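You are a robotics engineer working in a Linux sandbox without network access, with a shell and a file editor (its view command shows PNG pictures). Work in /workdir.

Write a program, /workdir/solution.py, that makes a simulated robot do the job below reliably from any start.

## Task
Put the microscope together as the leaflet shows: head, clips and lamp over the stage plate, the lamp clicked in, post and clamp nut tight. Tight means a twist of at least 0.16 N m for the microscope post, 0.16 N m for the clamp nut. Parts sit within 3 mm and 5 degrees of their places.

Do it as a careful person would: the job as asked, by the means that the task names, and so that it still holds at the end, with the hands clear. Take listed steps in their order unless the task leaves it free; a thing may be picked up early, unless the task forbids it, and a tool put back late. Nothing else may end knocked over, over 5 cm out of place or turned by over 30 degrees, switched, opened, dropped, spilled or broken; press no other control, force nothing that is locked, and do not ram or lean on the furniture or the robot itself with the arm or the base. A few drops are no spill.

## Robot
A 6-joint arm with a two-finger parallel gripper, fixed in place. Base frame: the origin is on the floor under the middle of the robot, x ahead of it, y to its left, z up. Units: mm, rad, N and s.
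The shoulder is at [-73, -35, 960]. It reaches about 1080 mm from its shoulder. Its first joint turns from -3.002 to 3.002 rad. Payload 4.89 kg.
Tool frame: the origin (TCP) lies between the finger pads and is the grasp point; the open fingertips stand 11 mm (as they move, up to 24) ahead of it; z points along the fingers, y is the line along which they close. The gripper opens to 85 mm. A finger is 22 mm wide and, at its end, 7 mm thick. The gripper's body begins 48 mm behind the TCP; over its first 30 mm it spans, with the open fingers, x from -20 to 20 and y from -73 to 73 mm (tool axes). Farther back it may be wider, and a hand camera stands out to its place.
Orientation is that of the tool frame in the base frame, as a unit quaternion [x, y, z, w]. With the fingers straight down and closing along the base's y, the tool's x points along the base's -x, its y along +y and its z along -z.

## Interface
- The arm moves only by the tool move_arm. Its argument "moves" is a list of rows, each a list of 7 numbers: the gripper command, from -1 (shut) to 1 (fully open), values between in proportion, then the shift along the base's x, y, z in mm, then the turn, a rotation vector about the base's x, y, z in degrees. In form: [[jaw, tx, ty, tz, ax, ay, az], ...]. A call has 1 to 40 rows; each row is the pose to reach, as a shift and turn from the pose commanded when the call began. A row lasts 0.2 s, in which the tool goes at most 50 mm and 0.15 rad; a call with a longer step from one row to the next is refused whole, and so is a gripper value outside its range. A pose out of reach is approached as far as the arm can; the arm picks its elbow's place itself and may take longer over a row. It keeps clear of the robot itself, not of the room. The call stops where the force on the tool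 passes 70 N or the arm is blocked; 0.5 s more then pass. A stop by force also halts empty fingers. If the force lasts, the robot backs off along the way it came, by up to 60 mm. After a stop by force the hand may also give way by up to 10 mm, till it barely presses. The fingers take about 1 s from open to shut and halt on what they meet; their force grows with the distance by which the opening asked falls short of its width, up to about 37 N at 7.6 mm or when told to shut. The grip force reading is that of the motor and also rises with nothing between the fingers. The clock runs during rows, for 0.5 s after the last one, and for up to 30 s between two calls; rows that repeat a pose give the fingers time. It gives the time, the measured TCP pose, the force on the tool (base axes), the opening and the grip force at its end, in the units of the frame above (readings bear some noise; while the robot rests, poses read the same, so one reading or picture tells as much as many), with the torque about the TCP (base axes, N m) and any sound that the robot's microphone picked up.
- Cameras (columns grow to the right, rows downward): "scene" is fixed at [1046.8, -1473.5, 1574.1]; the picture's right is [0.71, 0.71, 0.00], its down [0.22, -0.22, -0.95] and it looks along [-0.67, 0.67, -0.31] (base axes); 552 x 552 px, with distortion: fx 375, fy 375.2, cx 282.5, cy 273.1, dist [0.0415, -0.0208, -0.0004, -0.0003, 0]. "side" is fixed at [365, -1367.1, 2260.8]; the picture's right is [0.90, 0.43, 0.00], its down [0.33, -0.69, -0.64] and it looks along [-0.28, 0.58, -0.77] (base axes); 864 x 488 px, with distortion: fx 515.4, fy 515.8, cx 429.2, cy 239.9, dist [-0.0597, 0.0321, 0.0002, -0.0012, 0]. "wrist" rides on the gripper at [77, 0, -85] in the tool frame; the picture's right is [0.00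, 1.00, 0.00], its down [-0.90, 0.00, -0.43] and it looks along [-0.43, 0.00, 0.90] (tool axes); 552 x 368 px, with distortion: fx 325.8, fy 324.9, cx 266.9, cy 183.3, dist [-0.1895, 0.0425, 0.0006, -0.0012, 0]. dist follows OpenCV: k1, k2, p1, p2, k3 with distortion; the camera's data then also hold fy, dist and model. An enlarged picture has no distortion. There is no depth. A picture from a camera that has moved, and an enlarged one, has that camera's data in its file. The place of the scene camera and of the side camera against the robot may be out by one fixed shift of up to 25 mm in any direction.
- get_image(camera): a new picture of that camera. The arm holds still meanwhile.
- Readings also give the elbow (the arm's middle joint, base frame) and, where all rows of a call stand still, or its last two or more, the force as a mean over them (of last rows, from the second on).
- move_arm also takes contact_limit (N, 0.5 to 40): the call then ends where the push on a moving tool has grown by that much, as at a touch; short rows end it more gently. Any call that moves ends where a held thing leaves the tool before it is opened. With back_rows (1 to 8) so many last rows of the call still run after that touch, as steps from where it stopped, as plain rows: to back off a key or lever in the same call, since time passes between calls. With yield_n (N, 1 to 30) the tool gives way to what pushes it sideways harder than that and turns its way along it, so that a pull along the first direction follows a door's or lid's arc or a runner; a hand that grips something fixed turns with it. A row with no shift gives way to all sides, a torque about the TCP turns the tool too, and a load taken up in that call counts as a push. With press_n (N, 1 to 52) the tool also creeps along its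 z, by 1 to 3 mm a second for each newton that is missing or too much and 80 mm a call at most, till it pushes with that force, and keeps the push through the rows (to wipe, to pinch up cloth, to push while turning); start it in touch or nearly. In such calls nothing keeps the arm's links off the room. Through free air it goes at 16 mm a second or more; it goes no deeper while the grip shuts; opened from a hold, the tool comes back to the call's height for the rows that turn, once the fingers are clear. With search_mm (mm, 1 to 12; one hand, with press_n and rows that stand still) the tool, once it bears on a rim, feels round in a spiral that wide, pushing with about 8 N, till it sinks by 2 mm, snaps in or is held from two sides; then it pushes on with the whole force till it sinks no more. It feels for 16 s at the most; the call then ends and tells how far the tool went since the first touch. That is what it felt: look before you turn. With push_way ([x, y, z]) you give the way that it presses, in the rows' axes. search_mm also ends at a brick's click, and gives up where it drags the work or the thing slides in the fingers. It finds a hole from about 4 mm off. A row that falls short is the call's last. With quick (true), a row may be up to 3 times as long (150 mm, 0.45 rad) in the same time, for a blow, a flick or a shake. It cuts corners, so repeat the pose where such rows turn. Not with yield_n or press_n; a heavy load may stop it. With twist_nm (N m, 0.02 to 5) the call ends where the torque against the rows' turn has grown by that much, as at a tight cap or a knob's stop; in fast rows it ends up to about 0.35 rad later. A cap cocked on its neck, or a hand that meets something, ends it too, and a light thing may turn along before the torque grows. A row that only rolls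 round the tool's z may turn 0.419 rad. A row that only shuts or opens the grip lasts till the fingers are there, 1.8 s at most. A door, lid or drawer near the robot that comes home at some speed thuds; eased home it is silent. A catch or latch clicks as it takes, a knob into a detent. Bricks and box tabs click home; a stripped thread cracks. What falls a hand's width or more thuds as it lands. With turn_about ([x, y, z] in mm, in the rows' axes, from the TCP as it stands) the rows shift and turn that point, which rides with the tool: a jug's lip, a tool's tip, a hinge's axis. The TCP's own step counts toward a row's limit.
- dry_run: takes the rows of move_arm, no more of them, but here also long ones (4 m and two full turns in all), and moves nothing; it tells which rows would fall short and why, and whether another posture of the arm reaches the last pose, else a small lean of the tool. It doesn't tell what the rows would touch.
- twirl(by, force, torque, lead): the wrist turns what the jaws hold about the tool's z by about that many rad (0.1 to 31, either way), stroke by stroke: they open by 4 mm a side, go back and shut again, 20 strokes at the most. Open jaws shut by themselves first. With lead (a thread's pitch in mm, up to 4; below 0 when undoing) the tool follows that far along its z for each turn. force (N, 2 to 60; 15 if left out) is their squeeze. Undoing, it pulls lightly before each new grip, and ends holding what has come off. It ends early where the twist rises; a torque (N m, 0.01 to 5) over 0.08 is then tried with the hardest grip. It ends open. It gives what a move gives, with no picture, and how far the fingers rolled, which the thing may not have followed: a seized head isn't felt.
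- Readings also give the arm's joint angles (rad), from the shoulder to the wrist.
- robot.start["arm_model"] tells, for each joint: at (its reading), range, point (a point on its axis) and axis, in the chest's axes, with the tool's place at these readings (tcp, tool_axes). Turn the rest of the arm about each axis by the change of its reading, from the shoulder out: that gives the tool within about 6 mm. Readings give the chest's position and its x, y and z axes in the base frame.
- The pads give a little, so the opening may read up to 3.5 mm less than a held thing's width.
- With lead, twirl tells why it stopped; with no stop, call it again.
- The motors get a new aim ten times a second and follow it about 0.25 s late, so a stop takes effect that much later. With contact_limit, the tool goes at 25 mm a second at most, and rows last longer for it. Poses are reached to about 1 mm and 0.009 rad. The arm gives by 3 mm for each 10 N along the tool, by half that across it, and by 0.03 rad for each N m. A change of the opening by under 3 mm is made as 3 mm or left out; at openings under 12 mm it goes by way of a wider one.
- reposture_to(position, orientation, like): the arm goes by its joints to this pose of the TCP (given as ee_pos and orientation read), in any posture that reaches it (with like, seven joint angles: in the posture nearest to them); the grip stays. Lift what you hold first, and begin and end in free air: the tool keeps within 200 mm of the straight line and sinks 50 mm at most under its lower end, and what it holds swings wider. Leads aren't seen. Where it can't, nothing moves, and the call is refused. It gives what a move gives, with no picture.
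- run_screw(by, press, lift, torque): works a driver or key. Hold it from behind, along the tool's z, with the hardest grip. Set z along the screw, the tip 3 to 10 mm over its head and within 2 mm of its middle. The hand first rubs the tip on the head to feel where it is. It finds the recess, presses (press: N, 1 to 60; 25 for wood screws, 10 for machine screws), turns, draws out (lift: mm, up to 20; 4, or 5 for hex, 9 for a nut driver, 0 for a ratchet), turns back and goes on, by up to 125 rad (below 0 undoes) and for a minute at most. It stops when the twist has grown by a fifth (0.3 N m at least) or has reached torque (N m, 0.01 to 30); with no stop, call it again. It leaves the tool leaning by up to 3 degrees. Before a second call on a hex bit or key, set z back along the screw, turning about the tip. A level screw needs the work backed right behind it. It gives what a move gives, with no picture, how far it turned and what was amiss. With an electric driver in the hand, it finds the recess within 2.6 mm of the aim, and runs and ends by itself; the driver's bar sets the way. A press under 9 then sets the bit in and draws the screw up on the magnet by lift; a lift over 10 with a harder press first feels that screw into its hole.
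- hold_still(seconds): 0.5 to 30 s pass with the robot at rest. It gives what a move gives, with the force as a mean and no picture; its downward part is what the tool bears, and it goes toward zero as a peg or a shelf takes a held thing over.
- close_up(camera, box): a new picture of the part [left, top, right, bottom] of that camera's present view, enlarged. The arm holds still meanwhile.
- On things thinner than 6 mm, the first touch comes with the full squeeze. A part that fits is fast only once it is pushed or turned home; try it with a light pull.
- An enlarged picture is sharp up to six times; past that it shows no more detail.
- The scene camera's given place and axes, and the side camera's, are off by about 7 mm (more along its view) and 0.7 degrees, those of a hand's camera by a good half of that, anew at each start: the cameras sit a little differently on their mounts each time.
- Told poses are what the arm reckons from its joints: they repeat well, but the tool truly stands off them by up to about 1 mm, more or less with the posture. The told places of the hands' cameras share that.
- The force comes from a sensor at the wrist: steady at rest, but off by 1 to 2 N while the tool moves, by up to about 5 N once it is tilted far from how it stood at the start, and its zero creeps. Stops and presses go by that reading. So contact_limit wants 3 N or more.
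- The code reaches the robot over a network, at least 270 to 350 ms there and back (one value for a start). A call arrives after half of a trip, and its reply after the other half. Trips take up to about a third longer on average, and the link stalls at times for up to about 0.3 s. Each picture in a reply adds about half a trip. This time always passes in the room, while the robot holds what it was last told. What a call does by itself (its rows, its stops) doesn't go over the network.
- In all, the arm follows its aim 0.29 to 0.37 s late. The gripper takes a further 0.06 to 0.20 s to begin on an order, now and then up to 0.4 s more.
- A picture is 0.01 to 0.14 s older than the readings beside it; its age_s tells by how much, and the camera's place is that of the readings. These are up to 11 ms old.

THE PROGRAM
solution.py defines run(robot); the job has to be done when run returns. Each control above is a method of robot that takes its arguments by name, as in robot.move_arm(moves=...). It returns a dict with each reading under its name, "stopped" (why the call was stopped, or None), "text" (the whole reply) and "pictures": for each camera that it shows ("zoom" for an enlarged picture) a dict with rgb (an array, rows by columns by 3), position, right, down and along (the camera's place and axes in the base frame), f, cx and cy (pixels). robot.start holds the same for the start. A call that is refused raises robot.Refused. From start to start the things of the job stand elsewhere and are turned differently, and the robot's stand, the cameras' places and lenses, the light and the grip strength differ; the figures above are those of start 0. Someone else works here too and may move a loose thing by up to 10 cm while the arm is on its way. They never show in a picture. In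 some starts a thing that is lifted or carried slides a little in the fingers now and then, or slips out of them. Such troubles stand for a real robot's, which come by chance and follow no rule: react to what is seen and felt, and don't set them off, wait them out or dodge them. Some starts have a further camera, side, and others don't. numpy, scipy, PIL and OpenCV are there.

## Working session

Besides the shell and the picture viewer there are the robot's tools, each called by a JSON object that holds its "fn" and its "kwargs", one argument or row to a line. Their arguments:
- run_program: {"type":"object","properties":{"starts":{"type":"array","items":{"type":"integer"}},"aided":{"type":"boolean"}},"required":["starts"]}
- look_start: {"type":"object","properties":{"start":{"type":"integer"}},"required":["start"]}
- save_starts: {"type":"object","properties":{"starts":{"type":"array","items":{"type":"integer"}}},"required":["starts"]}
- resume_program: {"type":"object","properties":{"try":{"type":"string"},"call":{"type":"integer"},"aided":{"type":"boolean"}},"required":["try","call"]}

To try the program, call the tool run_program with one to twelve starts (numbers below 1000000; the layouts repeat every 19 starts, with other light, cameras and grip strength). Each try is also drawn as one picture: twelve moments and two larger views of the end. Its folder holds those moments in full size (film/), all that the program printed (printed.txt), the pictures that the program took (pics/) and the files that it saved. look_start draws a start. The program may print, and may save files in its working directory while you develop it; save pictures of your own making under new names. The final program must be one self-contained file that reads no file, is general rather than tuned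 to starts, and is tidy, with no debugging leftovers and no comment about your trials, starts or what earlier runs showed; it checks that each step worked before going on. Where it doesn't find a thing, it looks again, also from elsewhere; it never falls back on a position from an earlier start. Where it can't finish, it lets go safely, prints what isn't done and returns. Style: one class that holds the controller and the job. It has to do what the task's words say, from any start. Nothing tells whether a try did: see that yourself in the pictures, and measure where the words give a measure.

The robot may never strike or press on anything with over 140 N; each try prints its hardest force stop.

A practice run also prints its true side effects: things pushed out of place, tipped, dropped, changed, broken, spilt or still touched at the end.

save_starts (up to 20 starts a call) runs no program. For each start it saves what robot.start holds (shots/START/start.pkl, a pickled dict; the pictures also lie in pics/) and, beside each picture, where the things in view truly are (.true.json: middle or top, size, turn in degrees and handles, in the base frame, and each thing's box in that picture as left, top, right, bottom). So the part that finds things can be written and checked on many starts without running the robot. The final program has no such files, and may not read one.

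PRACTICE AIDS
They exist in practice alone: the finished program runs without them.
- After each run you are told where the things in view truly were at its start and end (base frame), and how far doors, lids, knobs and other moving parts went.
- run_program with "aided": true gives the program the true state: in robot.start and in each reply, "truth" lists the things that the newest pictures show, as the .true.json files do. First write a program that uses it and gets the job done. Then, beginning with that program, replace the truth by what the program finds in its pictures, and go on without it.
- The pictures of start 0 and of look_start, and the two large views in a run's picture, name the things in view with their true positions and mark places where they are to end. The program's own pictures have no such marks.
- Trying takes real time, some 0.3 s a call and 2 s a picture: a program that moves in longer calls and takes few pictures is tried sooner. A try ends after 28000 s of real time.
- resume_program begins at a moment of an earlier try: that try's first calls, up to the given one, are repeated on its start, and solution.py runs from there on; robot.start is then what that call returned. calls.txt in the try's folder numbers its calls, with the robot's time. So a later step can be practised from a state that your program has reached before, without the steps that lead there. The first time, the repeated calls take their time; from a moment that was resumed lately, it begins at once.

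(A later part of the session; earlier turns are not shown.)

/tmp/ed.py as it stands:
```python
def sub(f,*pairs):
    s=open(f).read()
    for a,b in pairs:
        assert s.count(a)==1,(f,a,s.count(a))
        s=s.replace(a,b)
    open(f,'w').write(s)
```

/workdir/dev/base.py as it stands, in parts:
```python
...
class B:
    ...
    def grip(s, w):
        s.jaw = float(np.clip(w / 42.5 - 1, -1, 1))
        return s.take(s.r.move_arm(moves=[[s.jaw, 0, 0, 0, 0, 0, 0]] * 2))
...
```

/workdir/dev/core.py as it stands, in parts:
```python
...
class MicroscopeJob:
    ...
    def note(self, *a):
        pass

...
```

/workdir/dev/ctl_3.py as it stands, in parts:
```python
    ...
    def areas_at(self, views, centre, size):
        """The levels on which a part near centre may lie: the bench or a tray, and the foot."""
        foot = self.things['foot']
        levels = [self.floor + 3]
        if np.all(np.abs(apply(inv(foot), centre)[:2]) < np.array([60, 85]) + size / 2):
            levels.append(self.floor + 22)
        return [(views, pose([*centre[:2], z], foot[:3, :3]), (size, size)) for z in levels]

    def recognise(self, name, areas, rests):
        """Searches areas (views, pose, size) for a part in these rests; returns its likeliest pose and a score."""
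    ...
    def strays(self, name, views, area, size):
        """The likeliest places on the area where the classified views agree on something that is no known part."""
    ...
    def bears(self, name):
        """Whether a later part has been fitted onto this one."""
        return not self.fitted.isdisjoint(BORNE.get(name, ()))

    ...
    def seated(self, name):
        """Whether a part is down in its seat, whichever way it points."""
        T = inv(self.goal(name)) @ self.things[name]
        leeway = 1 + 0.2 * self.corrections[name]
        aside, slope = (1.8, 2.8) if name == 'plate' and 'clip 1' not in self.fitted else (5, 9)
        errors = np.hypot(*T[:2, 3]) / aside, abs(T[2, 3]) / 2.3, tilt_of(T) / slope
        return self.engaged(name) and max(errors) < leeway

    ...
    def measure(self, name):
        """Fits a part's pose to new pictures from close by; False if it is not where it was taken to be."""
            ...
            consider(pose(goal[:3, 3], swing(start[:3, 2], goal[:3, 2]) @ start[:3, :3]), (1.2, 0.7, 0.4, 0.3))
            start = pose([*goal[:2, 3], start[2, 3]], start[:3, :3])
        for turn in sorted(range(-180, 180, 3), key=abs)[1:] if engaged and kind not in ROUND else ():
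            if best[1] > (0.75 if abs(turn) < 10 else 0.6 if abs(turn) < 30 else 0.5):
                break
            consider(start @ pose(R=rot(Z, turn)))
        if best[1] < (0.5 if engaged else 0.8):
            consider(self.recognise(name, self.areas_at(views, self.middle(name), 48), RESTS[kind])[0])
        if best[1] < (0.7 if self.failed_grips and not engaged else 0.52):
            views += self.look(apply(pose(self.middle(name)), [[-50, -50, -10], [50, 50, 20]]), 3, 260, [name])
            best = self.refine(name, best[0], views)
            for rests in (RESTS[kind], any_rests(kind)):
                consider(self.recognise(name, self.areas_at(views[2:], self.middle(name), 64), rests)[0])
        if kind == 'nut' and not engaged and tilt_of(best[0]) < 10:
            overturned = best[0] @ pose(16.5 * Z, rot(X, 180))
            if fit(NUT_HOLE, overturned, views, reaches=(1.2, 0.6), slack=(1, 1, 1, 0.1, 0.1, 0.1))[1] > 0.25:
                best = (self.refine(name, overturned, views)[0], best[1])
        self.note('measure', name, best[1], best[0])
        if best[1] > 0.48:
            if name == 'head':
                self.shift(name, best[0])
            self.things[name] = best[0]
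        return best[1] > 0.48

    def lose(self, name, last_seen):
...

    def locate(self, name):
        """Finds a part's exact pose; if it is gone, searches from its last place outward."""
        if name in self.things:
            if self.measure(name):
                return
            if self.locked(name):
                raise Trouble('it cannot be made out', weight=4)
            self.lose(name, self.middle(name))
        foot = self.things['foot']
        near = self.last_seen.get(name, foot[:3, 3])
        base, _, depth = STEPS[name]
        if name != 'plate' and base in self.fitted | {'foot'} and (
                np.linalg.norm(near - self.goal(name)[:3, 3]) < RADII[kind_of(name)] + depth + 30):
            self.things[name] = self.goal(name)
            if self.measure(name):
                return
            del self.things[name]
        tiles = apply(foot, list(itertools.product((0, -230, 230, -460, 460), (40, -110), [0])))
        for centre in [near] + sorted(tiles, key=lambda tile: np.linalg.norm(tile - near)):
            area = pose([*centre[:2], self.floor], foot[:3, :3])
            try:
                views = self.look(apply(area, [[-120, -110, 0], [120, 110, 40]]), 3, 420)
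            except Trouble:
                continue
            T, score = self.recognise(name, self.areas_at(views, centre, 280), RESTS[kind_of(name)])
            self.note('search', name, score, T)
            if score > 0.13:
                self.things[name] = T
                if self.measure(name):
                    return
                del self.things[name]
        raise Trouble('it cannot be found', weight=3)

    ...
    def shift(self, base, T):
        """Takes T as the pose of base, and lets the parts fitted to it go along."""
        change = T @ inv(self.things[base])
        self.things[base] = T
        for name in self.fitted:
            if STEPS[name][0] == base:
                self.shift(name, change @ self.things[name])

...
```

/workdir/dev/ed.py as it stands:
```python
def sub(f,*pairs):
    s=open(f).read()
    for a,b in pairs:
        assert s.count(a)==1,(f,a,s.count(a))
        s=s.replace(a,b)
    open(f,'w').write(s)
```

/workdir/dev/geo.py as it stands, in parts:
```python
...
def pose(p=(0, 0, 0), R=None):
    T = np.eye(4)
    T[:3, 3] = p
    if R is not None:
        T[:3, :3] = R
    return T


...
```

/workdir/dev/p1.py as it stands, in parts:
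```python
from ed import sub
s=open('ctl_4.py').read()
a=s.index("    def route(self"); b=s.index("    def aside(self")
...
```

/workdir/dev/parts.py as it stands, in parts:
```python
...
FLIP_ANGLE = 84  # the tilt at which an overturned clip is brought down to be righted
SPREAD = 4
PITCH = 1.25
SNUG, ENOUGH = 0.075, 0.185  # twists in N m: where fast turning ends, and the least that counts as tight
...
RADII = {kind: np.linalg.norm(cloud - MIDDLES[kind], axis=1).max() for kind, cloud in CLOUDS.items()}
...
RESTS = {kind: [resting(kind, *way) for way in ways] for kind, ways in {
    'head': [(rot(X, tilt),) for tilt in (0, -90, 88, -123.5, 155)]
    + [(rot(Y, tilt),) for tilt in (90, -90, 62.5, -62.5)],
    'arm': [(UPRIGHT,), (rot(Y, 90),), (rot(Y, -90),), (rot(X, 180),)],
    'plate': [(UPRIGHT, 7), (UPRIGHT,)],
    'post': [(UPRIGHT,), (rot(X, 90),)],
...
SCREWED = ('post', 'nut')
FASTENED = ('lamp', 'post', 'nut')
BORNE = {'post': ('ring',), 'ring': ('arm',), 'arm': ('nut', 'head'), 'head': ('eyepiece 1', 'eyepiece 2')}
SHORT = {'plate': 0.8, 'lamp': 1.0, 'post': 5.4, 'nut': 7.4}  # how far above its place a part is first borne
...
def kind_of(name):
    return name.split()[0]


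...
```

```bash
cd /workdir/dev; cat ctl_5.py
```

```text
    # ---------------------------------------------------------------- handling

    def portrait(self, kind, T):
        return self.picture(apply(T, MIDDLES[kind]), RADII[kind] + 8)

    def in_hand(self, enough):
        """The held part's pose in the tool as a picture shows it, and how much of its outline was seen."""
        kind = kind_of(self.held)
        view = self.portrait(kind, self.tool @ self.grasp)
        pads = pose((tip(self.width) - 6) * Z)
        sag = -self.tool[2, :3] * [1, 0, 1]
        others = self.shapes_near(self.tool[:3, 3], 130, [self.held])
        best = (self.grasp, -1.0)
        for slide, turn in itertools.product((0, 4, 8, 13, -4, 19), (0, 10, -10, 22, -22, 40, -40)):
            guess = self.tool @ pose(slide * sag) @ pads @ pose(R=rot(Y, turn)) @ inv(pads) @ self.grasp
            T, support = fit(SHAPES[kind], guess, [view], others, slack=(3, 0.3, 3, 0.7, 7, 2), axes=self.tool[:3, :3],
                             pivot=apply(inv(self.grasp), pads[:3, 3]), wobble=0.01)[:2]
            if support > best[1] + 0.03:
                best = (inv(self.tool) @ T, support)
            if best[1] > enough:
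                break
        return best

    def check_grasp(self):
        """Looks whether the held part has slid in the fingers, and allows for that."""
        before, support_before = self.seen_grasp
        now, support = self.in_hand(support_before - 0.12)
        distance, angle = apart(kind_of(self.held), now, before)
        self.note('grasp', self.held, support, now, before)
        if support < 0.3:
            raise Trouble('it does not lie in the fingers as it should')
        if distance > 1.2 or angle > 2.5:
            self.grasp, self.seen_grasp = now @ inv(before) @ self.grasp, (now, support)

    def pick(self, move):
        """Grips a part, after a last look at it from just before the fingers."""
        name, kind = move['name'], kind_of(move['name'])
        self.set_jaws(move['width'] + 2 * move['take_play'])
        start = self.backed(move['take'] @ move['G'])
        self.travel(start)
        view = self.portrait(kind, move['take'])
        T, support = self.refine(name, move['take'], [view], (1.5, 1, 0.6, 0.4))
        self.note('before', name, support, T)
        blockers = self.shapes_near(self.middle(name), 110, [name])
        in_sight = np.mean(cast(blockers, view['T'][:3, 3], self.cloud(name)[::10])[0] > 0.99) > 0.6
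        if in_sight and (support < 0.4 or apart(kind, T, move['take'])[0] > 4.5):
            raise Trouble('it has been moved')
        T = self.refine(name, move['take'], self.views[name] + [view], (1, 0.6, 0.4, 0.3))[0]
        grip = pose(apply(T, MIDDLES[kind]) - apply(move['take'], MIDDLES[kind])) @ move['take'] @ move['G']
        self.move(grip, step=10, contact_limit=6)
        self.note('down', name, 0, self.tool, grip)
        if np.linalg.norm(self.tool[:3, 3] - grip[:3, 3]) > 2.5:
            self.move(start, step=10)
            raise Trouble('the fingers met something on their way to it')
        self.set_jaws(0)
        least = move['width'] - 4 if move['firm'] else 0.25 * move['width']
        if not least < self.width < move['width'] + (2 if move['aim'] == 'goal' else 5):
            self.release(move['width'] + 2 * move['take_play'])
            raise Trouble('the fingers did not close on it as they should')
        self.held, self.held_width, self.free_force = name, self.width, self.force
        self.grasp = pose(-Y * (inv(self.tool) @ grip)[1, 3]) @ inv(self.tool) @ T
        self.seen_grasp = self.in_hand(0.55)
        self.note('shut', name, self.seen_grasp[1], self.seen_grasp[0], self.grasp)
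        if self.seen_grasp[1] < 0.5 or np.any(np.greater(apart(kind, self.seen_grasp[0], self.grasp), (2.5, 4))):
            self.seen_grasp = (self.grasp, 0.7)

    def lift(self, axis, height):
        """Draws the held part along axis; one that is stuck is let go where it was."""
        start = self.tool
        if not self.move(pose(height * axis) @ start, step=6, contact_limit=20):
            self.move(start, step=6)
            self.release(self.width + 8)
            raise Trouble('it does not come free')

    def release(self, width):
        """Takes the load off what is held, opens to this width and backs away."""
        if self.held:
            self.move(pose(0.2 * (self.force - self.free_force)) @ self.tool, settle=1)
            self.shift(self.held, self.tool @ self.grasp)
            self.held = None
        self.set_jaws(width)
        self.move(self.backed(self.tool), step=12)

    def left(self, place, axis):
        """How far the held part still is above this place."""
        return ((self.tool @ self.grasp)[:3, 3] - place[:3, 3]) @ axis

    def lower(self, place, axis, depth, short=0.0, base=None):
        """Brings the held part over place and down along axis till it is no more than short above it."""
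        if base:
            in_base = inv(self.things[base]) @ place
        self.travel(pose((depth + 20) * axis) @ place @ inv(self.grasp))
        for search in (3, 5, 7):
            self.check_grasp()
            if base:
                if not self.base_stands(base):
                    raise Trouble(f'the {base} has been moved')
                place = self.things[base] @ in_base
            self.free_force = self.force
            end = place @ inv(self.grasp)
            way = self.between(self.tool, pose((depth + 14) * axis) @ end, 5)
            self.follow(way + self.between(way[-1], pose(-(1 if base else 4) * axis) @ end, 5), contact_limit=5)
            self.note('touch', self.held, self.left(place, axis), self.tool @ self.grasp, place)
            for way_in in (dict(seconds=7), dict(search_mm=search)):
                if depth and self.left(place, axis) > short + (1.8 if short else 3):
                    self.jolted = True
                    self.press(axis, 8, **way_in)
                    self.note('felt', self.held, self.left(place, axis), self.tool @ self.grasp, place)
            if self.left(place, axis) < short + (3 if depth else 6):
                return
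            self.lift(axis, depth + 20 - self.left(place, axis))
        raise Trouble('it does not go into its place')

    def straighten(self, name):
        """Turns the held part in its seat till it points the right way; the head takes the arm round with it."""
        T = self.things[name] = self.tool @ self.grasp
        end = about(T[:3, 3], self.askew(name)) @ self.tool
        if name == 'head' and abs(error := self.askew('arm')) > 1:
            post, play = self.things['arm'][:3, 3], np.copysign(TUBE_PLAY if self.bears(name) else HEAD_PLAY, error)
            self.move(about(post, error + play) @ about(T[:3, 3], -play) @ end, step=1, turn=0.015)
            end, self.things['arm'] = about(post, error) @ end, about(post, error) @ self.things['arm']
        self.move(end, step=1, turn=0.015)
        self.note('turned', self.held, 0, self.tool @ self.grasp, self.goal(name))

    def click_in(self):
        for force in (26, 36):
            if 'lamp' not in self.fastened:
                self.press(Z, force)
                self.note('pressed', 'lamp', self.left(self.goal('lamp'), Z), self.tool @ self.grasp, self.goal('lamp'))

    def tighten(self, aim, width):
        """Turns what is between the jaws on in small steps, with the hardest grip; returns the highest twist felt."""
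        zero, twist = self.reply['wrist_torque'][2], 0.0
        self.set_jaws(0)
        for count in range(26):
            self.move(self.tool @ pose(R=rot(Z, 2.7)), turn=0.03, settle=1)
            twist = max(twist, self.reply['wrist_torque'][2] - zero)
            self.note('twist', self.held, self.reply['wrist_torque'][2] - zero, None)
            if twist > aim or count > 7 and twist < SNUG:
                break
        self.set_jaws(width)
        return twist

    def spin(self, by, attempt=0):
        """Twirls what is between the jaws down its thread with a light grip; True once it is snug."""
        squeeze, twist = 12 + 4 * attempt, SNUG + 0.025 * attempt
        self.command(self.robot.twirl, by=min(by, 31), force=squeeze, torque=twist, lead=PITCH)
        self.jaw = self.width / 42.5 - 1
        self.note('twirl', 'thread', 0, None)
        return 'torque asked' in self.reply['text']

    def run_nut_down(self, centred, width):
        """Spins the nut nearly home and eases it on, so that it doesn't jerk the arm round; True once it is snug."""
        left = NUT_RUN
        for _ in range(6):
            if self.spin(left):
                return True
            left -= abs(self.reply['fingers rolled'])
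            if left < 0.2:
                break
        self.move(pose(self.tool[:3, 3], centred[:3, :3] @ rot(Z, -50)))
        self.set_jaws(0)
        snug = not self.move(self.tool @ pose(R=rot(Z, 120)), turn=0.04, twist_nm=SNUG)
        self.set_jaws(width)
        self.note('twirl', 'eased', snug, None)
        return snug

    def screw_in(self, name, width):
        """Spins a part that stands on its thread down with a light grip, and then tightens it."""
        T = self.things[name] = self.tool @ self.grasp
        self.held = None
        centred = pose([*T[:2, 3], self.tool[2, 3]], swing(self.tool[:3, 2], -Z) @ self.tool[:3, :3])
        if np.linalg.norm((centred - self.tool)[:3, 3]) > 2 or self.tool[2, 2] > -np.cos(np.radians(2)):
            self.set_jaws(width)
            self.move(centred, step=3)
        snug, attempt = name == 'nut' and self.run_nut_down(centred, width), 0
        for _ in range(9):
            if snug or self.spin(31, attempt):
                self.move(pose(self.tool[:3, 3], centred[:3, :3]))
                if self.tighten(TIGHT[name], width) > ENOUGH:
                    self.fastened.add(name)
                    break
                snug, attempt = False, attempt + 1
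        self.things[name] = pose([*T[:2, 3], self.goal(name)[2, 3]], self.goal(name)[:3, :3])

    def flip(self, start):
        """Rights a clip that hangs leaf down in the fingers by drawing the leaf's tip over the tray."""
        self.travel(pose(12 * Z) @ start @ inv(self.grasp))
        self.check_grasp()
        knob = 6 * Z
        flat = start[:3, :3] @ rot(X, -FLIP_ANGLE)
        first = start @ inv(self.grasp)
        upright = turn_between(pose(), pose(R=swing(first[:3, 2], -Z)))
        stops = [first]
        for angle in np.linspace(FLIP_ANGLE, 16, 18):
            height = -((CLOUDS['clip'] - knob) @ rot(X, angle).T)[:, 2].min()
            drawn = 56 * (np.cos(np.radians(angle)) - np.cos(np.radians(FLIP_ANGLE)))
            centre = np.r_[(apply(start, knob) + drawn * flat[:, 1])[:2], self.floor + 3.5 + height]
            R = rotvec(upright * np.clip((48 - angle) / 28, 0, 1)) @ first[:3, :3]
            stops.append(pose(centre, R) @ pose(-apply(self.grasp, knob)))
        self.free_force = self.force
        way = [T for a, b in zip([self.tool] + stops, stops) for T in self.between(a, b, 5, 0.07)]
        self.follow(way, contact_limit=18)
        self.note('flipped', self.held, 0, self.tool, stops[-1])
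        self.grasp = inv(self.tool) @ pose(centre, flat @ rot(X, 16)) @ pose(-knob)

    # ---------------------------------------------------------------- the job

    def carry(self, move, engaged):
        """Lifts the part just gripped and brings it to where the move puts it."""
        name, aim = move['name'], move['aim']
        base, _, depth = STEPS[name]
        self.lift(self.goal(name)[:3, 2] if engaged else Z, depth + 10 if engaged else 18)
        if aim == 'goal':
            place = pose(-PLATE_DROP * Z * (name == 'plate')) @ move['put']
            self.lower(place, place[:3, 2], depth, SHORT.get(name, 0), base)
        elif aim == 'flip':
            self.flip(move['put'])
        else:
            self.lower(move['put'], Z, depth * (aim == 'holder'))

    def advance(self, wanted):
        """Makes the next move toward fitting a part; returns the name of the part that was handled."""
        if wanted == 'arm' and 'head' in self.fitted:
            wanted = 'head'
            self.locate(wanted)
        move = self.plan(wanted, pose(PLATE_DROP * Z * (wanted == 'plate')) @ self.goal(wanted))
        name = move['name']
        engaged = self.engaged(name)
        in_seat = self.locked(name) or move['aim'] == 'goal' and (engaged if name in FASTENED else self.seated(name))
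        width = move['width'] + 2 * move['put_play']
        self.note('plan', move)
        try:
            self.pick(move)
            if not in_seat:
                self.carry(move, engaged)
            elif name not in SCREWED:
                self.straighten(name)
        except Trouble:
            self.failed_grips.append(move['take'] @ move['G'])
            self.put_back(move, in_seat)
            raise
        try:
            if name == 'lamp' and in_seat:
                self.click_in()
            elif name in SCREWED and move['aim'] == 'goal':
                self.screw_in(name, width)
        finally:
            self.release(width)
        return name

    def set_down(self):
        """Lowers what is held till something bears it."""
        self.free_force = self.force
        self.move(pose(-Z * (self.tool[2, 3] - self.floor)) @ self.tool, step=5, contact_limit=5)

    def put_back(self, move, in_seat):
        """Sets what is still held down where it was taken from, or failing that below the hand."""
        if self.held and not in_seat:
            with contextlib.suppress(Trouble):
                self.travel(pose(35 * Z) @ move['take'] @ inv(self.grasp))
            if self.held:
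                self.set_down()
        if self.held:
            self.release(move['width'] + 2 * move['take_play'])

    def install(self, name):
        """Works on one step of the leaflet till pictures show it done; returns the counts of moves and mishaps."""
        moves = mishaps = 0
        self.failed_grips = []
        reviewed = name not in self.things or self.engaged(name)
        while moves < 14 and mishaps < 10:
            try:
                if not reviewed:
                    reviewed = True
                    self.review(name)
                if self.jolted:
                    self.check_foot()
                self.locate(name)
                if self.sits(name):
                    return moves, mishaps
                if not self.engaged(name):
                    self.fitted.discard(name)
                elif name in self.fastened or name not in FASTENED:
                    self.corrections[name] = min(3, self.corrections[name] + 1)
                if self.bears(name) and not self.seated(name):
                    raise Trouble('it seems out of its seat, but another part is on it', weight=4)
                if STEPS[name][0] != 'foot':
                    self.measure(STEPS[name][0])
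                handled = self.advance(name)
                moves += 1
                if handled != name:
                    self.locate(handled)
            except Trouble as trouble:
                print(f'{name}: {trouble}')
                self.jolted = True
                mishaps += trouble.weight
        raise Trouble(f'the {name} could not be fitted')

    def find_work(self):
        for _ in range(3):
            foot = self.search_foot()
            if foot is not None:
                self.things['foot'] = foot
                if self.calibrate():
                    self.survey()
                    return
                self.camera_error = pose()
        raise Trouble('the microscope foot cannot be found')

    def assemble(self):
        """Takes the leaflet's steps in their order, and goes back to any that an inspection calls into doubt."""
        for _ in range(4 * len(STEPS)):
            name = next((name for name in STEPS if name not in self.done), None)
            if name is None:
                return
            self.note('step', name)
            try:
                moves, mishaps = self.install(name)
            except Trouble:
                if name not in self.fitted and not self.locked(name):
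                    raise
                self.doubtful.append(name)
                moves = mishaps = 0
            self.done.append(name)
            self.fitted.add(name)
            if moves and name in ('nut', 'head') and 'arm' in self.done:
                self.done.remove('arm')
            if mishaps or moves and (name == 'nut' or 'head' in self.fitted and name != 'eyepiece 1'):
                self.inspect()
        raise Trouble('the parts do not stay in their places')

    def run(self):
        try:
            if not self.things:
                self.find_work()
            self.assemble()
        except Trouble as trouble:
            print(f'Stopped: {trouble}.')
        with contextlib.suppress(Trouble):
            if self.held:
                self.set_down()
                self.release(self.width + 12)
            self.move(self.raised(self.tool, self.floor + 350))
        undone = [name for name in STEPS if name not in self.done or name in self.doubtful]
        print(f'Not done: {", ".join(undone)}.' if undone else 'The microscope is assembled.')
```

```bash
cd /workdir/dev; cat ctl_1.py ctl_2.py; cat dbg.py r0.py r12.py a43.py final.py sm.sh
```

```text
# -------------------------------------------------------------------- the robot

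CAMERA_MOUNT = pose([77, 0, -85],
                    Rotation.from_matrix([[0, -0.9028, -0.43], [1, 0, 0], [0, -0.43, 0.9028]]).as_matrix())
DOWN = np.diag([-1.0, 1.0, -1.0])
BENCH_GUESS = 740.0
WRIST_RADIUS = 62.0
LEAFLET_DISTANCE = 160.0  # from the middle of the foot to the leaflet that stands behind it


def tip(width):
    """How far the fingertips stand ahead of the TCP at this opening."""
    return 24.3 - 57.15 * (1 - np.sqrt(1 - ((width / 2 - 5.87) / 57.15) ** 2))


def hand_boxes(width):
    """The fingers, links, body and camera as boxes (low and high corners) in the tool frame."""
    h, t = width / 2, tip(width)
    side = np.array([[[-11, h, t - 7], [11, h + 8, t]], [[-11, h, t - 38], [11, h + 13, t - 7]],
                     [[-19, h, t - 60], [19, h + 32, t - 38]], [[-20, 0, -90], [20, max(h + 32, 68), -50]]])
    other = np.stack([side[:, 0], side[:, 1]], axis=1)
    other[:, :, 1] = -side[:, ::-1, 1]
    return np.vstack([side, other, [[[-52, -42, -150], [40, 42, -70]], [[40, -17, -125], [104, 17, -78]],
                                    [[-45, -45, -300], [45, 45, -150]]]])


class MicroscopeJob:
    """Controls the arm and assembles the microscope."""

    def __init__(self, robot):
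        self.robot = robot
        model = robot.start['arm_model']
        points = np.array(model['point']) + robot.start['chest position']
        side = unit(model['axis'][1])
        flat = points - np.outer(points @ side, side)
        self.shoulder = points[0]
        self.side_offset = (points[6] - points[0]) @ side
        self.upper_arm = np.linalg.norm(flat[3] - flat[1])
        self.forearm = np.linalg.norm(flat[4] - flat[3])
        tcp, axes = np.array(model['tcp']) + robot.start['chest position'], np.array(model['tool_axes'])
        self.hand_length = (tcp - points[5]) @ axes[2]
        self.wrist_length = (points[4] - points[6]) @ unit(model['axis'][5])
        self.roll_limit = model['range'][6][1]
        self.lens = robot.start['pictures']['wrist']
        self.camera_error = pose()
        self.jaw, self.held_width = 1.0, 0.0
        self.things, self.done, self.held, self.grasp = {}, [], None, pose()
        self.views, self.last_seen, self.fitted, self.fastened = {}, {}, set(), set()
        self.corrections = dict.fromkeys(STEPS, 0)
        self.failed_grips, self.doubtful, self.jolted = [], [], False
        self.seen_grasp, self.free_force = (pose(), 0.0), np.zeros(3)
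        self.floor, self.white = BENCH_GUESS, np.ones(3)
        self.take(robot.start)

    # ---------------------------------------------------------------- arm

    def take(self, reply):
        self.reply = reply
        self.tool = pose(reply['ee_pos'], Rotation.from_quat(reply['orientation']).as_matrix())
        self.force = np.array(reply['contact_force'], float)
        self.width = float(reply['gripper_width'])

    def call(self, control, **arguments):
        try:
            return control(**arguments)
        except self.robot.Refused as refusal:
            raise Trouble(f'the robot refused a call ({refusal})') from None

    def command(self, control, **arguments):
        """Calls a control that moves the arm, and notices a click or a lost part."""
        self.take(self.call(control, **arguments))
        if self.held == 'lamp' and 'snap' in self.reply['text']:
            self.fastened.add('lamp')
        if self.held and ('left the tool' in self.reply['text']
                          or self.width < min(self.held_width - 3, 0.6 * self.held_width)):
            name, self.held = self.held, None
            self.lose(name, apply(self.tool @ self.grasp, MIDDLES[kind_of(name)]))
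            self.set_jaws(max(60, self.held_width + 10))
            raise Trouble('it slipped out of the fingers')

    def posture(self, T):
        """Elbow-up posture for the tool pose T: the angles that orient the tool, the wrist's
        joints and the reach to spare in mm (negative where T can't be taken)."""
        z = T[:3, 2]
        wrist = T[:3, 3] - self.hand_length * z
        r = wrist - self.shoulder
        pan = np.arctan2(r[1], r[0]) - np.arcsin(min(1.0, self.side_offset / np.hypot(r[0], r[1])))
        out, side = np.array([np.cos(pan), np.sin(pan), 0]), np.array([-np.sin(pan), np.cos(pan), 0])
        axis = unit(np.cross(side, z))
        inner = wrist + self.wrist_length * axis
        span = np.hypot((inner - self.shoulder) @ out, inner[2] - self.shoulder[2])
        roll = np.arctan2(-axis @ T[:3, 1], axis @ T[:3, 0])
        angles = np.array([pan, np.arctan2(axis[2], -axis @ out), np.arccos(side @ z), roll])
        spare = min(self.upper_arm + self.forearm - 8 - span, span - 240, 300 * (self.roll_limit - 0.12 - abs(roll)))
        return angles, np.array([wrist, inner, inner - self.side_offset * side]), spare

    @staticmethod
    def orientation(angles):
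        pan, pitch, yaw, roll = angles
        out, side = np.array([np.cos(pan), np.sin(pan), 0]), np.array([-np.sin(pan), np.cos(pan), 0])
        axis = -out * np.cos(pitch) + Z * np.sin(pitch)
        z = side * np.cos(yaw) + np.cross(axis, side) * np.sin(yaw)
        x = axis * np.cos(roll) + np.cross(z, axis) * np.sin(roll)
        return np.c_[x, np.cross(z, x), z]

    def between(self, a, b, step=40.0, turn=0.13):
        """Poses from a (left out) to b on a straight line, turning the way the wrist's range allows."""
        qa, qb = self.posture(a)[0], self.posture(b)[0]
        n = int(max(1, np.ceil(np.linalg.norm(b[:3, 3] - a[:3, 3]) / step),
                    np.ceil(np.linalg.norm(turn_between(a, b)) / turn), np.ceil(abs(qb[3] - qa[3]) / turn)))
        while True:
            way = [pose(a[:3, 3] + (b[:3, 3] - a[:3, 3]) * k / n, self.orientation(qa + (qb - qa) * k / n))
                   for k in range(1, n + 1)]
            if max(np.linalg.norm(turn_between(p, q)) for p, q in zip([a] + way, way)) <= 1.1 * turn:
                return way
            n += 1 + n // 8

    def follow(self, way, settle=2, **options):
        """Runs through these tool poses; False if a call was stopped."""
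        way = list(way) + [way[-1]] * settle
        origin = self.tool
        for first in range(0, len(way), 40):
            part = way[first:first + 40]
            rows = [[self.jaw, *(T[:3, 3] - origin[:3, 3]), *np.degrees(turn_between(origin, T))] for T in part]
            self.command(self.robot.move_arm, moves=[[float(v) for v in row] for row in rows], **options)
            origin = part[-1]
            if self.reply['stopped'] or np.linalg.norm(self.tool[:3, 3] - origin[:3, 3]) > 15:
                return False
        return True

    def move(self, T, step=40.0, turn=0.13, **options):
        return self.follow(self.between(self.tool, T, step, turn), **options)

    def set_jaws(self, width):
        self.jaw = float(np.clip(width / 42.5 - 1, -1, 1))
        self.command(self.robot.move_arm, moves=[[self.jaw, 0, 0, 0, 0, 0, 0]] * 2)

    def press(self, axis, force, seconds=1.6, **options):
        """Pushes the held part against axis with this force."""
        rows = [[self.jaw, 0, 0, 0, 0, 0, 0]] * round(5 * seconds)
        self.command(self.robot.move_arm, moves=rows, press_n=force, push_way=(-axis).tolist(), **options)

    def note(self, *a):
        pass

    # ---------------------------------------------------------------- pictures

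    def picture(self, centre, radius):
        """An enlarged, undistorted wrist picture of the ball round centre."""
        lens = self.lens
        height, width = lens['rgb'].shape[:2]
        c = apply(inv(self.tool @ CAMERA_MOUNT @ self.camera_error), centre)
        xy = c[:2] / c[2]
        r2 = xy @ xy
        u, v = xy * (1 + lens['dist'][0] * r2 + lens['dist'][1] * r2 * r2) * lens['f'] + [lens['cx'], lens['cy']]
        half = float(np.clip(lens['f'] * radius / c[2], height / 12, height / 2))
        wide = min(half * width / height, width / 2)
        u, v = np.clip(u, wide, width - wide), np.clip(v, half, height - half)
        window = [int(u - wide), int(v - half), int(u + wide), int(v + half)]
        return self.make_view(self.call(self.robot.close_up, camera='wrist', box=window)['pictures']['zoom'])

    def make_view(self, shot):
        told = self.tool @ CAMERA_MOUNT
        image = cv2.GaussianBlur(np.asarray(shot['rgb'], np.float32), (0, 0), 0.9)
        return dict(image=image, told=told, T=told @ self.camera_error, f=shot['f'],
                    c=np.array([shot['cx'], shot['cy']]),
                    hand=[box(low, high, DARK, self.tool) for low, high in hand_boxes(self.width)[:8]])

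    def viewpoint(self, centre, distance, heading, slant):
        """Tool pose whose camera sees centre above the fingers, looking slant degrees off the vertical."""
        R = rot(Z, heading) @ rot(Y, 15 - slant) @ DOWN
        eye = centre - distance * (R @ rot(Y, -15) @ Z)
        return pose(eye - R @ CAMERA_MOUNT[:3, 3], R)

    # ---------------------------------------------------------------- finding the work

    def foot_in(self, view):
        """The foot's pose if this view shows it: a pale oblong of its size that bears its holes."""
        image = view['image']
        bright = image.sum(axis=2) > 0.55 * np.percentile(image.sum(axis=2), 98)
        low, cell, contours = view['T'][:2, 3] - 700, 2.0, []
        for warmth in (0.72, 0.8, 0.88, 0.96, 1.04, 1.12):
            pale = bright & (image[..., 0] > warmth * image[..., 1])
            plan = from_above(view, pale.astype(np.uint8), BENCH_GUESS + 22, low, low + 1400, cell)
            plan = cv2.morphologyEx(plan, cv2.MORPH_OPEN, np.ones((5, 5), np.uint8))
            contours += cv2.findContours(plan, cv2.RETR_EXTERNAL, cv2.CHAIN_APPROX_SIMPLE)[0]
        best = (None, 0.55)
        for contour in contours:
            centre, size, angle = cv2.minAreaRect(contour)
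            short, long = sorted(np.array(size) * cell)
            if not (100 < short < 155 and 140 < long < 210):
                continue
            middle = np.r_[low + np.array(centre) * cell, BENCH_GUESS + 22]
            for flip, scale in itertools.product((0, 180), (1.0, 172 / long)):
                eye = view['T'][:3, 3]
                T = pose(eye + (middle - eye) * scale, rot(Z, angle + flip + 90 * (size[0] > size[1])))
                T, support = fit(SHAPES['foot'], T, [view], reaches=(12, 8, 5, 3, 2, 1),
                                 slack=(20, 20, 20, 1, 1, 10))[:2]
                support *= fit(SHAPES['foot'][1:], T, [view], reaches=(1,), slack=[0.1] * 6)[1]
                if support > best[1] and abs(T[2, 3] - middle[2]) < 55:
                    best = (level(T), support)
        return best[0]

    def search_foot(self):
        """Sweeps the surroundings with the wrist camera, starting where the arm stands."""
        r = self.tool[:3, 3] - self.shoulder
        first = np.degrees(np.arctan2(r[1], r[0]))
        for radius, turn in itertools.product((500, 620), (0, -30, 30, -60, 60)):
            R = rot(Z, first + turn)
            T = pose(self.shoulder + R @ [radius, 0, 160], R @ rot(Y, -12) @ DOWN)
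            if abs(first + turn) < 140 and self.move(T):
                foot = self.foot_in(self.picture(apply(T, [0, 0, 300]), 1000))
                if foot is not None:
                    return foot
        return None

    def calibrate(self):
        """Finds how the wrist camera sits on its mount, the foot's exact pose, and the light's colour."""
        views = self.look(self.cloud('foot'), 7, 260, ['foot'])
        foot, support, self.camera_error, _ = fit(
            SHAPES['foot'], self.things['foot'], views, slack=(20, 20, 20, 0.01, 0.01, 5), camera=self.camera_error,
            reaches=(16, 12, 12, 8, 8, 5, 5, 3, 3, 2, 2, 1.2, 0.8, 0.5, 0.3, 0.3))
        self.things['foot'], self.floor = foot, foot[2, 3] - 22
        spots = apply(foot, [[[45, -40, 0], [-45, -40, 0], [-40, 40, 0], [0, 25, 0], [35, 50, 0]]])
        self.white = np.median([sample(v['image'], project(v, spots)) for v in views], axis=(0, 1, 2)) / [1, 0.97, 0.88]
        return support > 0.85

    def blueness(self, view):
        image = view['image'] / self.white
        return np.clip((image[..., 2] / (image[..., 1] + 0.002) - 1) / 0.3, 0, 1).astype(np.float32)

    def blue_patches(self, view):
        """The level poses of the tray-sized blue patches in a view."""
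        low, cell = view['T'][:2, 3] - 900, 2.0
        plan = from_above(view, (self.blueness(view) > 0.5).astype(np.uint8), self.floor + 6, low, low + 1800, cell)
        plan = cv2.morphologyEx(plan, cv2.MORPH_OPEN, np.ones((2, 2)))
        found = []
        for contour in cv2.findContours(plan, cv2.RETR_EXTERNAL, cv2.CHAIN_APPROX_SIMPLE)[0]:
            centre, size, angle = cv2.minAreaRect(contour)
            if 120 < min(size) * cell < 260 and max(size) * cell < 340:
                middle = [*(low + np.array(centre) * cell), self.floor + 4]
                found.append(pose(middle, rot(Z, angle + 90 * (size[0] < size[1]))))
        return found

    def fit_tray(self, patch, views):
        """Which tray a blue patch is, told by its holders, and its pose, taken from its outline."""
        guesses = [T for view in views for T in self.blue_patches(view) if np.linalg.norm((T - patch)[:3, 3]) < 100]
        blue = [dict(view, image=np.dstack([60 * self.blueness(view)] * 3)) for view in views]
        T = max((fit(TRAY_OUTLINE, T, blue, reaches=(10, 6, 4, 3), slack=(15, 15, 0.01, 0.01, 0.01, 5))
                 for T in guesses + [patch]), key=lambda found: found[1])[0]
        ways = [(kind, T @ pose(R=rot(Z, flip))) for kind in TRAYS for flip in (0, 180)]
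        return max(ways, key=lambda way: fit(SHAPES[way[0]], way[1], views, reaches=(2, 1),
                                             slack=(1, 1, 0.1, 0.1, 0.1, 0.1))[1])

    def survey(self):
        """Looks over the trays beside the foot and finds the parts."""
        areas = []
        for x in (0, -250, 250):
            overview = self.look(apply(self.things['foot'], [[x - 400, 0, 0], [x + 400, 0, 0]]), 1, 560)[0]
            for patch in self.blue_patches(overview):
                if all(np.linalg.norm((patch - area[1])[:3, 3]) > 150 for area in areas):
                    views = self.look(apply(patch, [[-120, -85, 0], [120, 85, 40]]), 3, 420)
                    kind, T = self.fit_tray(patch, views)
                    self.things[kind] = T
                    areas.append((views, T, (300, 230)))
            if len(areas) >= len(TRAYS):
                break
        for name in PARTS:
            T, score = self.recognise(name, areas, RESTS[kind_of(name)])
            self.note('survey', name, score, T)
            if score > 0.3:
                self.things[name] = T
            elif T is not None:
                self.last_seen[name] = apply(T, MIDDLES[kind_of(name)])


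import pickle, os, glob, time
np.set_printoptions(suppress=True, precision=1, linewidth=220)
_STD = ('time_s','ee_pos','orientation','contact_force','wrist_torque','gripper_width','grasp_force','joint angles','elbow','chest position','chest axes',"joints allow a turn about the tool's z of", 'truth', 'mean force')
_LOG = open('log.txt', 'w', buffering=1); _print = print
def print(*a):
    _print(*a, file=_LOG)
    if str(a[0]).startswith(('Not done', 'The micro', 'Stopped')): _print(*a)
class Count:
    def __init__(s, r): s.r = r; s.n = 0; s.start = r.start; s.Refused = r.Refused
    def __getattr__(s, k):
        f = getattr(s.r, k)
        def g(**kw):
            s.n += 1
            try: return f(**kw)
            except s.Refused as e:
                print(f'[{s.n}] REFUSED', k, e); raise
        return g
def rel(A, B):
    D = inv(A) @ B
    return f'{D[:3,3]} {np.degrees(turn_between(pose(), D))}'
class Dbg(MicroscopeJob):
    tag = ''
    def __init__(s, robot, state=None):
        robot = Count(robot)
        if state is None: super().__init__(robot)
        else:
            d = pickle.load(open(state, 'rb')); s.robot = robot; robot.n = d.pop('n'); reply = d.pop('reply')
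            s.corrections = dict.fromkeys(STEPS, 0); s.failed_grips, s.doubtful, s.jolted = [], [], False; s.fitted = set(d['done']); s.__dict__.update(d); s.views = {}; MicroscopeJob.take(s, reply)
    def save(s, t):
        d = {k: v for k, v in s.__dict__.items() if k not in ('robot', 'views')}; d['n'] = s.robot.n; d['reply'] = {k: v for k, v in s.reply.items() if k != 'pictures'}
        pickle.dump(d, open(f's{s.robot.n:03d}.pkl', 'wb')); print(f'== [{s.robot.n}] t={s.reply["time_s"]:.0f} {t}')
    def make_view(s, shot):
        v = super().make_view(shot)
        pickle.dump(dict(pic=shot, p=s.tool[:3,3], R=s.tool[:3,:3], q=None, w=s.width, err=s.camera_error, things=dict(s.things), held=s.held, grasp=s.grasp, white=s.white, done=list(s.done), floor=s.floor), open(f'v{s.robot.n:03d}{s.tag}.pkl','wb'))
        return v
    def take(s, reply):
        super().take(reply)
        ex = [x for x in reply['text'].split('\n') if x.split(':')[0] not in _STD and 'changed by as much as was asked' not in x]
        if ex and getattr(s.robot, 'n', 0): print(f'   [{s.robot.n}] w={s.width} F={s.force}', ' | '.join(ex)[:300])
    def note(s, what, name, *a):
        n = s.robot.n
        if what == 'step': s.tag = '_' + name.replace(' ', ''); return s.save(name)
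        if what == 'plan':
            g = name; lean = [np.degrees(np.arccos(min(1, -(P @ g['G'])[2,2]))) for P in (g['take'], g['put'])]
            return print(f'[{n}] plan', g['name'], g['aim'], 'cost %.1f lean (%.0f %.0f) w %.0f held %.1f play %s %s' % (g['cost'], *lean, g['width'], .5*np.sum(g['strip'] < g['depth']-.7), g['take_play'], g['put_play']))
        v, T = a[:2]
        if T is None: return print(f'[{n}]', what, name, v)
        if len(a) > 2:
            ref = a[2]
            if what in ('grasp', 'shut'):
                m = MIDDLES[kind_of(name)]; txt = f'{apply(T, m) - apply(ref, m)} {np.degrees(turn_between(ref, T))} w={s.width}'
            else: txt = rel(ref, T) + f' F={s.force}'
        else:
            txt = (rel(s.things[name], T) if name in s.things else '') + f' at {apply(T, MIDDLES[kind_of(name)])} tilt {np.degrees(np.arccos(min(1, T[2,2]))):.0f}'
            if what == 'inspect' or what == 'measure' and s.engaged(name): txt = 'GOAL ' + rel(s.goal(name), T)
        print(f'[{n}] {what} {name} {v:.2f}', txt)


def run(robot):
    Dbg(robot).run()

def run(robot):
    j = Dbg(robot, '/workdir/runs/050_start213/s391.pkl')
    j.assemble()
    for a, h in ((-7, 8), (7, -3), (-8, 0)):
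        print('#### perturb', a, h)
        j.locate('arm'); j.locate('head')
        move = j.plan('head', j.goal('head'))
        j.note('plan', move)
        before = dict(j.things)
        j.pick(move)
        H = j.tool @ j.grasp
        j.move(about(j.things['arm'][:3, 3], a) @ about(H[:3, 3], h) @ j.tool, step=1, turn=0.015)
        print('torque', j.reply['wrist_torque'], j.force)
        j.release(move['width'] + 2 * move['put_play'])
        j.things = before
        j.corrections = dict.fromkeys(STEPS, 0)
        j.inspect()
        print('#### done', j.done)
        j.assemble()
    j.run()
from t import *
for f in sorted(glob.glob('/workdir/runs/04[0-4]_*/log.txt')):
    s=sorted(glob.glob(f[:-7]+'s*.pkl'),key=lambda p:int(p.split('/s')[-1][:-4]))[-1]
    j=job(); d=pickle.load(open(s,'rb')); d.pop('reply'); d.pop('n'); j.__dict__.update(d)
    for e in ('eyepiece 1','eyepiece 2'): j.things[e]=j.goal(e)
    j.done=list(STEPS); j.fitted=set(STEPS); j.failed_grips=[]
    t=time.time()
    try:
        g=j.plan('head',j.goal('head')); lean=[np.degrees(np.arccos(min(1,-(P@g['G'])[2,2]))) for P in (g['take'],g['put'])]
        print(f.split('/')[-2],g['aim'],'cost %.1f lean (%.0f %.0f) w %.0f held %.1f play %s %s' % (g['cost'], *lean, g['width'], .5*np.sum(g['strip'] < g['depth']-.7), g['take_play'], g['put_play']), g['G'][:3,3], '%.1fs'%(time.time()-t))
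    except Trouble as e: print(f,e)
"""Builds the tidy program from the dev sources."""
import re, glob
src = ''.join(open(f).read() for f in ['geo.py', 'parts.py'] + sorted(glob.glob('ctl_*.py')))
src = src.replace("""    def note(self, *a):
        pass

""", "")
src = re.sub(r'(?m)^ *self\.note\(.*\n', '', src)
a = """            if not self.things:
                self.find_work()
"""
assert a in src
src = src.replace(a, "            self.find_work()\n")
src += "\n\ndef run(robot):\n    MicroscopeJob(robot).run()\n"
assert 'note' not in src
compile(src, 'solution.py', 'exec')
open('../solution.py', 'w').write(src)
print(len(src.split('\n')), 'lines; longest', max(map(len, src.split('\n'))))
# sm.sh run-prefix : troubles and notable lines
for d in /workdir/runs/$1*; do echo "#### $(basename $d)"; grep -v "^   \[\|\] \(before\|base\|down\|shut\|grasp\|measure\|touch\|twist\|turned\|felt\|twirl\|inspect\|survey\|pressed\|foot\|flipped\) \|^== \|plan [a-z 0-9]* goal" $d/log.txt | cut -c1-120 | head -${2:-25}; grep "left the tool\|thud\|crack\|blocked\|force" $d/log.txt | cut -c1-160 | head -5;  grep "^== " $d/log.txt | awk '{printf "%s%s%s ", $4,$5,$2} END {print ""}'; done
```

```bash
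cd /workdir/dev; mkdir -p bak10; cp geo.py parts.py ctl_*.py bak10/; cat > /tmp/e1.py <<'EOF'
from ed import sub
sub('parts.py', ("SPREAD = 4\n", "SPREAD = 5  # mm by which a part's outline may miss its colours in a search through coarse steps of tilt\n"))
sub('ctl_3.py',
("""            T, score = self.recognise(name, self.areas_at(views, centre, 280), RESTS[kind_of(name)])
            self.note('search', name, score, T)
            if score > 0.13:
                self.things[name] = T
                if self.measure(name):
                    return
                del self.things[name]
""",
"""            T, score = self.recognise(name, self.areas_at(views, centre, 280), RESTS[kind])
            self.note('search', name, score, T)
            spots = [pose([*spot[:2], self.floor + 3]) @ RESTS[kind][0] for spot in self.strays(name, views, area, 280)]
            if any(self.found_at(name, guess) for guess in [T] * bool(score > 0.13) + spots):
                return
"""),
("""        if name != 'plate' and base in self.fitted | {'foot'} and (
                np.linalg.norm(near - self.goal(name)[:3, 3]) < RADII[kind_of(name)] + depth + 30):
            self.things[name] = self.goal(name)
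            if self.measure(name):
                return
            del self.things[name]
""",
"""        if name != 'plate' and base in self.fitted | {'foot'}:
            goal = self.goal(name)
            if np.linalg.norm(near - goal[:3, 3]) < RADII[kind] + depth + 30 and self.found_at(name, goal):
                return
"""),
("""        foot = self.things['foot']
        near = self.last_seen.get(name, foot[:3, 3])
""",
"""        kind, foot = kind_of(name), self.things['foot']
        near = self.last_seen.get(name, foot[:3, 3])
"""),
("""    def locate(self, name):
""",
"""    def found_at(self, name, guess):
        \"\"\"Whether a close look shows a missing part at or near the pose guessed.\"\"\"
        self.things[name] = guess
        try:
            if self.measure(name):
                return True
        except Trouble:
            pass
        del self.things[name]
        return False

    def locate(self, name):
"""),
("""        if best[1] < (0.7 if self.failed_grips and not engaged else 0.52):
""",
"""        if best[1] < (0.52 if engaged else 0.7 if self.failed_grips else 0.52 if kind == 'lamp' else 0.65):
"""),
("""        if best[1] > 0.48:
            if name == 'head':
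                self.shift(name, best[0])
            self.things[name] = best[0]
        return best[1] > 0.48
""",
"""        if best[1] < (0.55 if kind == 'clip' and not engaged else 0.48):
            return False
        if name == 'head':
            self.shift(name, best[0])
        self.things[name] = best[0]
        return True
"""))
sub('ctl_4.py',
("""        if aim == 'goal':
            lean += np.array([[np.inf if not (grip['firm'] or self.bears(name)) or kind in SCREWED and grip['lean']
""",
"""        if aim == 'goal' and (name in FASTENED or not self.seated(name)):
            lean += np.array([[np.inf if not grip['firm'] or kind in SCREWED and grip['lean']
"""))
sub('ctl_5.py',
("""            if mishaps or moves and (name == 'nut' or 'head' in self.fitted and name != 'eyepiece 1'):
""",
"""            if mishaps or moves and (name in CHECKPOINTS or 'head' in self.fitted and name != 'eyepiece 1'):
"""))
sub('parts.py', ("BORNE = {", "CHECKPOINTS = ('lamp', 'ring', 'nut')  # steps after which the whole assembly is looked over\nBORNE = {"))
EOF
PYTHONPATH=. python3 /tmp/e1.py; cat t.py; grep -h "measure clip" /workdir/runs/05*/log.txt /workdir/runs/04*/log.txt | grep -v GOAL | awk '{print $5}' | sort -n | uniq -c | head -30
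```

```text
from core import *
import pickle, glob, time
np.set_printoptions(suppress=True,precision=2,linewidth=200)
class R: start=pickle.load(open('/workdir/shots/0/start.pkl','rb'))
def job(): return MicroscopeJob(R)
def ld(j,f,err=False):
    d=pickle.load(open(f,'rb')); j.tool=pose(d['p'],d['R']); j.width=d['w']
    if err: j.camera_error=d['err']
    v=MicroscopeJob.make_view(j,d['pic']); v['rgb']=d['pic']['rgb']; v['ee']=j.tool; v['name']=f.split('/')[-1][:-4]; v['truth']=d.get('truth'); return v
def draw(view,shapes,others=[],sc=1,gap=1.5,im=None,col=(255,0,0)):
    im=cv2.resize(view['rgb'],None,fx=sc,fy=sc,interpolation=cv2.INTER_CUBIC) if im is None else im[::-1,::-1].copy()
    if shapes:
        P,uv,n=seen_edges(view,shapes,others,gap)
        for u in uv: cv2.circle(im,tuple(np.round(((u+.5)*sc-.5)*16).astype(int)),9,col,-1,cv2.LINE_AA,4)
    return im[::-1,::-1]
def sheet(ims,out='/workdir/pics/m1.png',n=3,sc=1):
    H=max(i.shape[0] for i in ims);W=max(i.shape[1] for i in ims)
    M=np.zeros((H*((len(ims)+n-1)//n),W*n,3),np.uint8)
    for k,i in enumerate(ims): M[k//n*H:k//n*H+i.shape[0],k%n*W:k%n*W+i.shape[1]]=i
    cv2.imwrite(out,cv2.resize(M[...,::-1],None,fx=sc,fy=sc,interpolation=cv2.INTER_AREA))
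def lab(im,t):
    im=im.copy(); cv2.putText(im,str(t),(4,18),0,0.6,(255,255,0),2); return im
def yaw(T): return np.degrees(np.arctan2(T[1,0],T[0,0]))
FOOT={0:(286,696),1:(251,661),11:(251,661),2:(357,555),3:(357,555),4:(357,626),7:(357,626),5:(322,661),10:(322,661),14:(322,661),6:(545,290),8:(322,590),9:(322,732),12:(251,590),15:(251,590),13:(286,555),16:(595,340)}
def true_foot(n): n%=19; return pose([*FOOT[n],762],rot(Z,-90 if n in (6,16) else -45))
import json
def truth(n):
    out=[]
    for f in glob.glob(f'/workdir/shots/{n%19}/pics/*.true.json'):
        for x in json.load(open(f))['things']:
            if not any(o['name']==x['name'] and o['centre']==x['centre'] for o in out): out.append(x)
    return out
def cal(j,n,run='008'):
    j.camera_error=pose()
    vs=[ld(j,f) for f in sorted(glob.glob(f'/workdir/runs/{run}_start{n}/v*_F.pkl'))]
    T,s,cam,sh=fit(SHAPES['foot'],true_foot(n),vs,reaches=(12,8,5,3,2,1.2,.8,.5,.3,.3),slack=(20,20,20,.01,.01,5),camera=pose())
    j.camera_error=cam; j.foot=T
    return T
def views(j,n,tag,run='008'): return [ld(j,f) for f in sorted(glob.glob(f'/workdir/runs/{run}_start{n}/v*_{tag}.pkl'))]
def setup(j,n,run='008'):
    F=cal(j,n,run); j.things={'foot':F}; j.floor=F[2,3]-22
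    P=apply(F,[[45,-40,0],[-45,-40,0],[-40,40,0],[0,25,0],[35,50,0]])
    j.white=np.median([sample(v['image'],project(v,P)[None])[0] for v in views(j,n,'F',run)],axis=(0,1))/[1,.97,.88]
    j.log=[]
    return F
      2 0.00
      1 0.05
      1 0.12
      1 0.24
      1 0.27
      2 0.29
      3 0.30
      2 0.31
      3 0.32
      1 0.33
      3 0.34
      3 0.35
      2 0.36
      1 0.37
      1 0.38
      2 0.40
      3 0.41
      3 0.42
      2 0.43
      1 0.45
      2 0.46
      3 0.47
      1 0.48
      2 0.49
      4 0.50
      1 0.51
      1 0.53
      1 0.54
      1 0.56
      4 0.57
```

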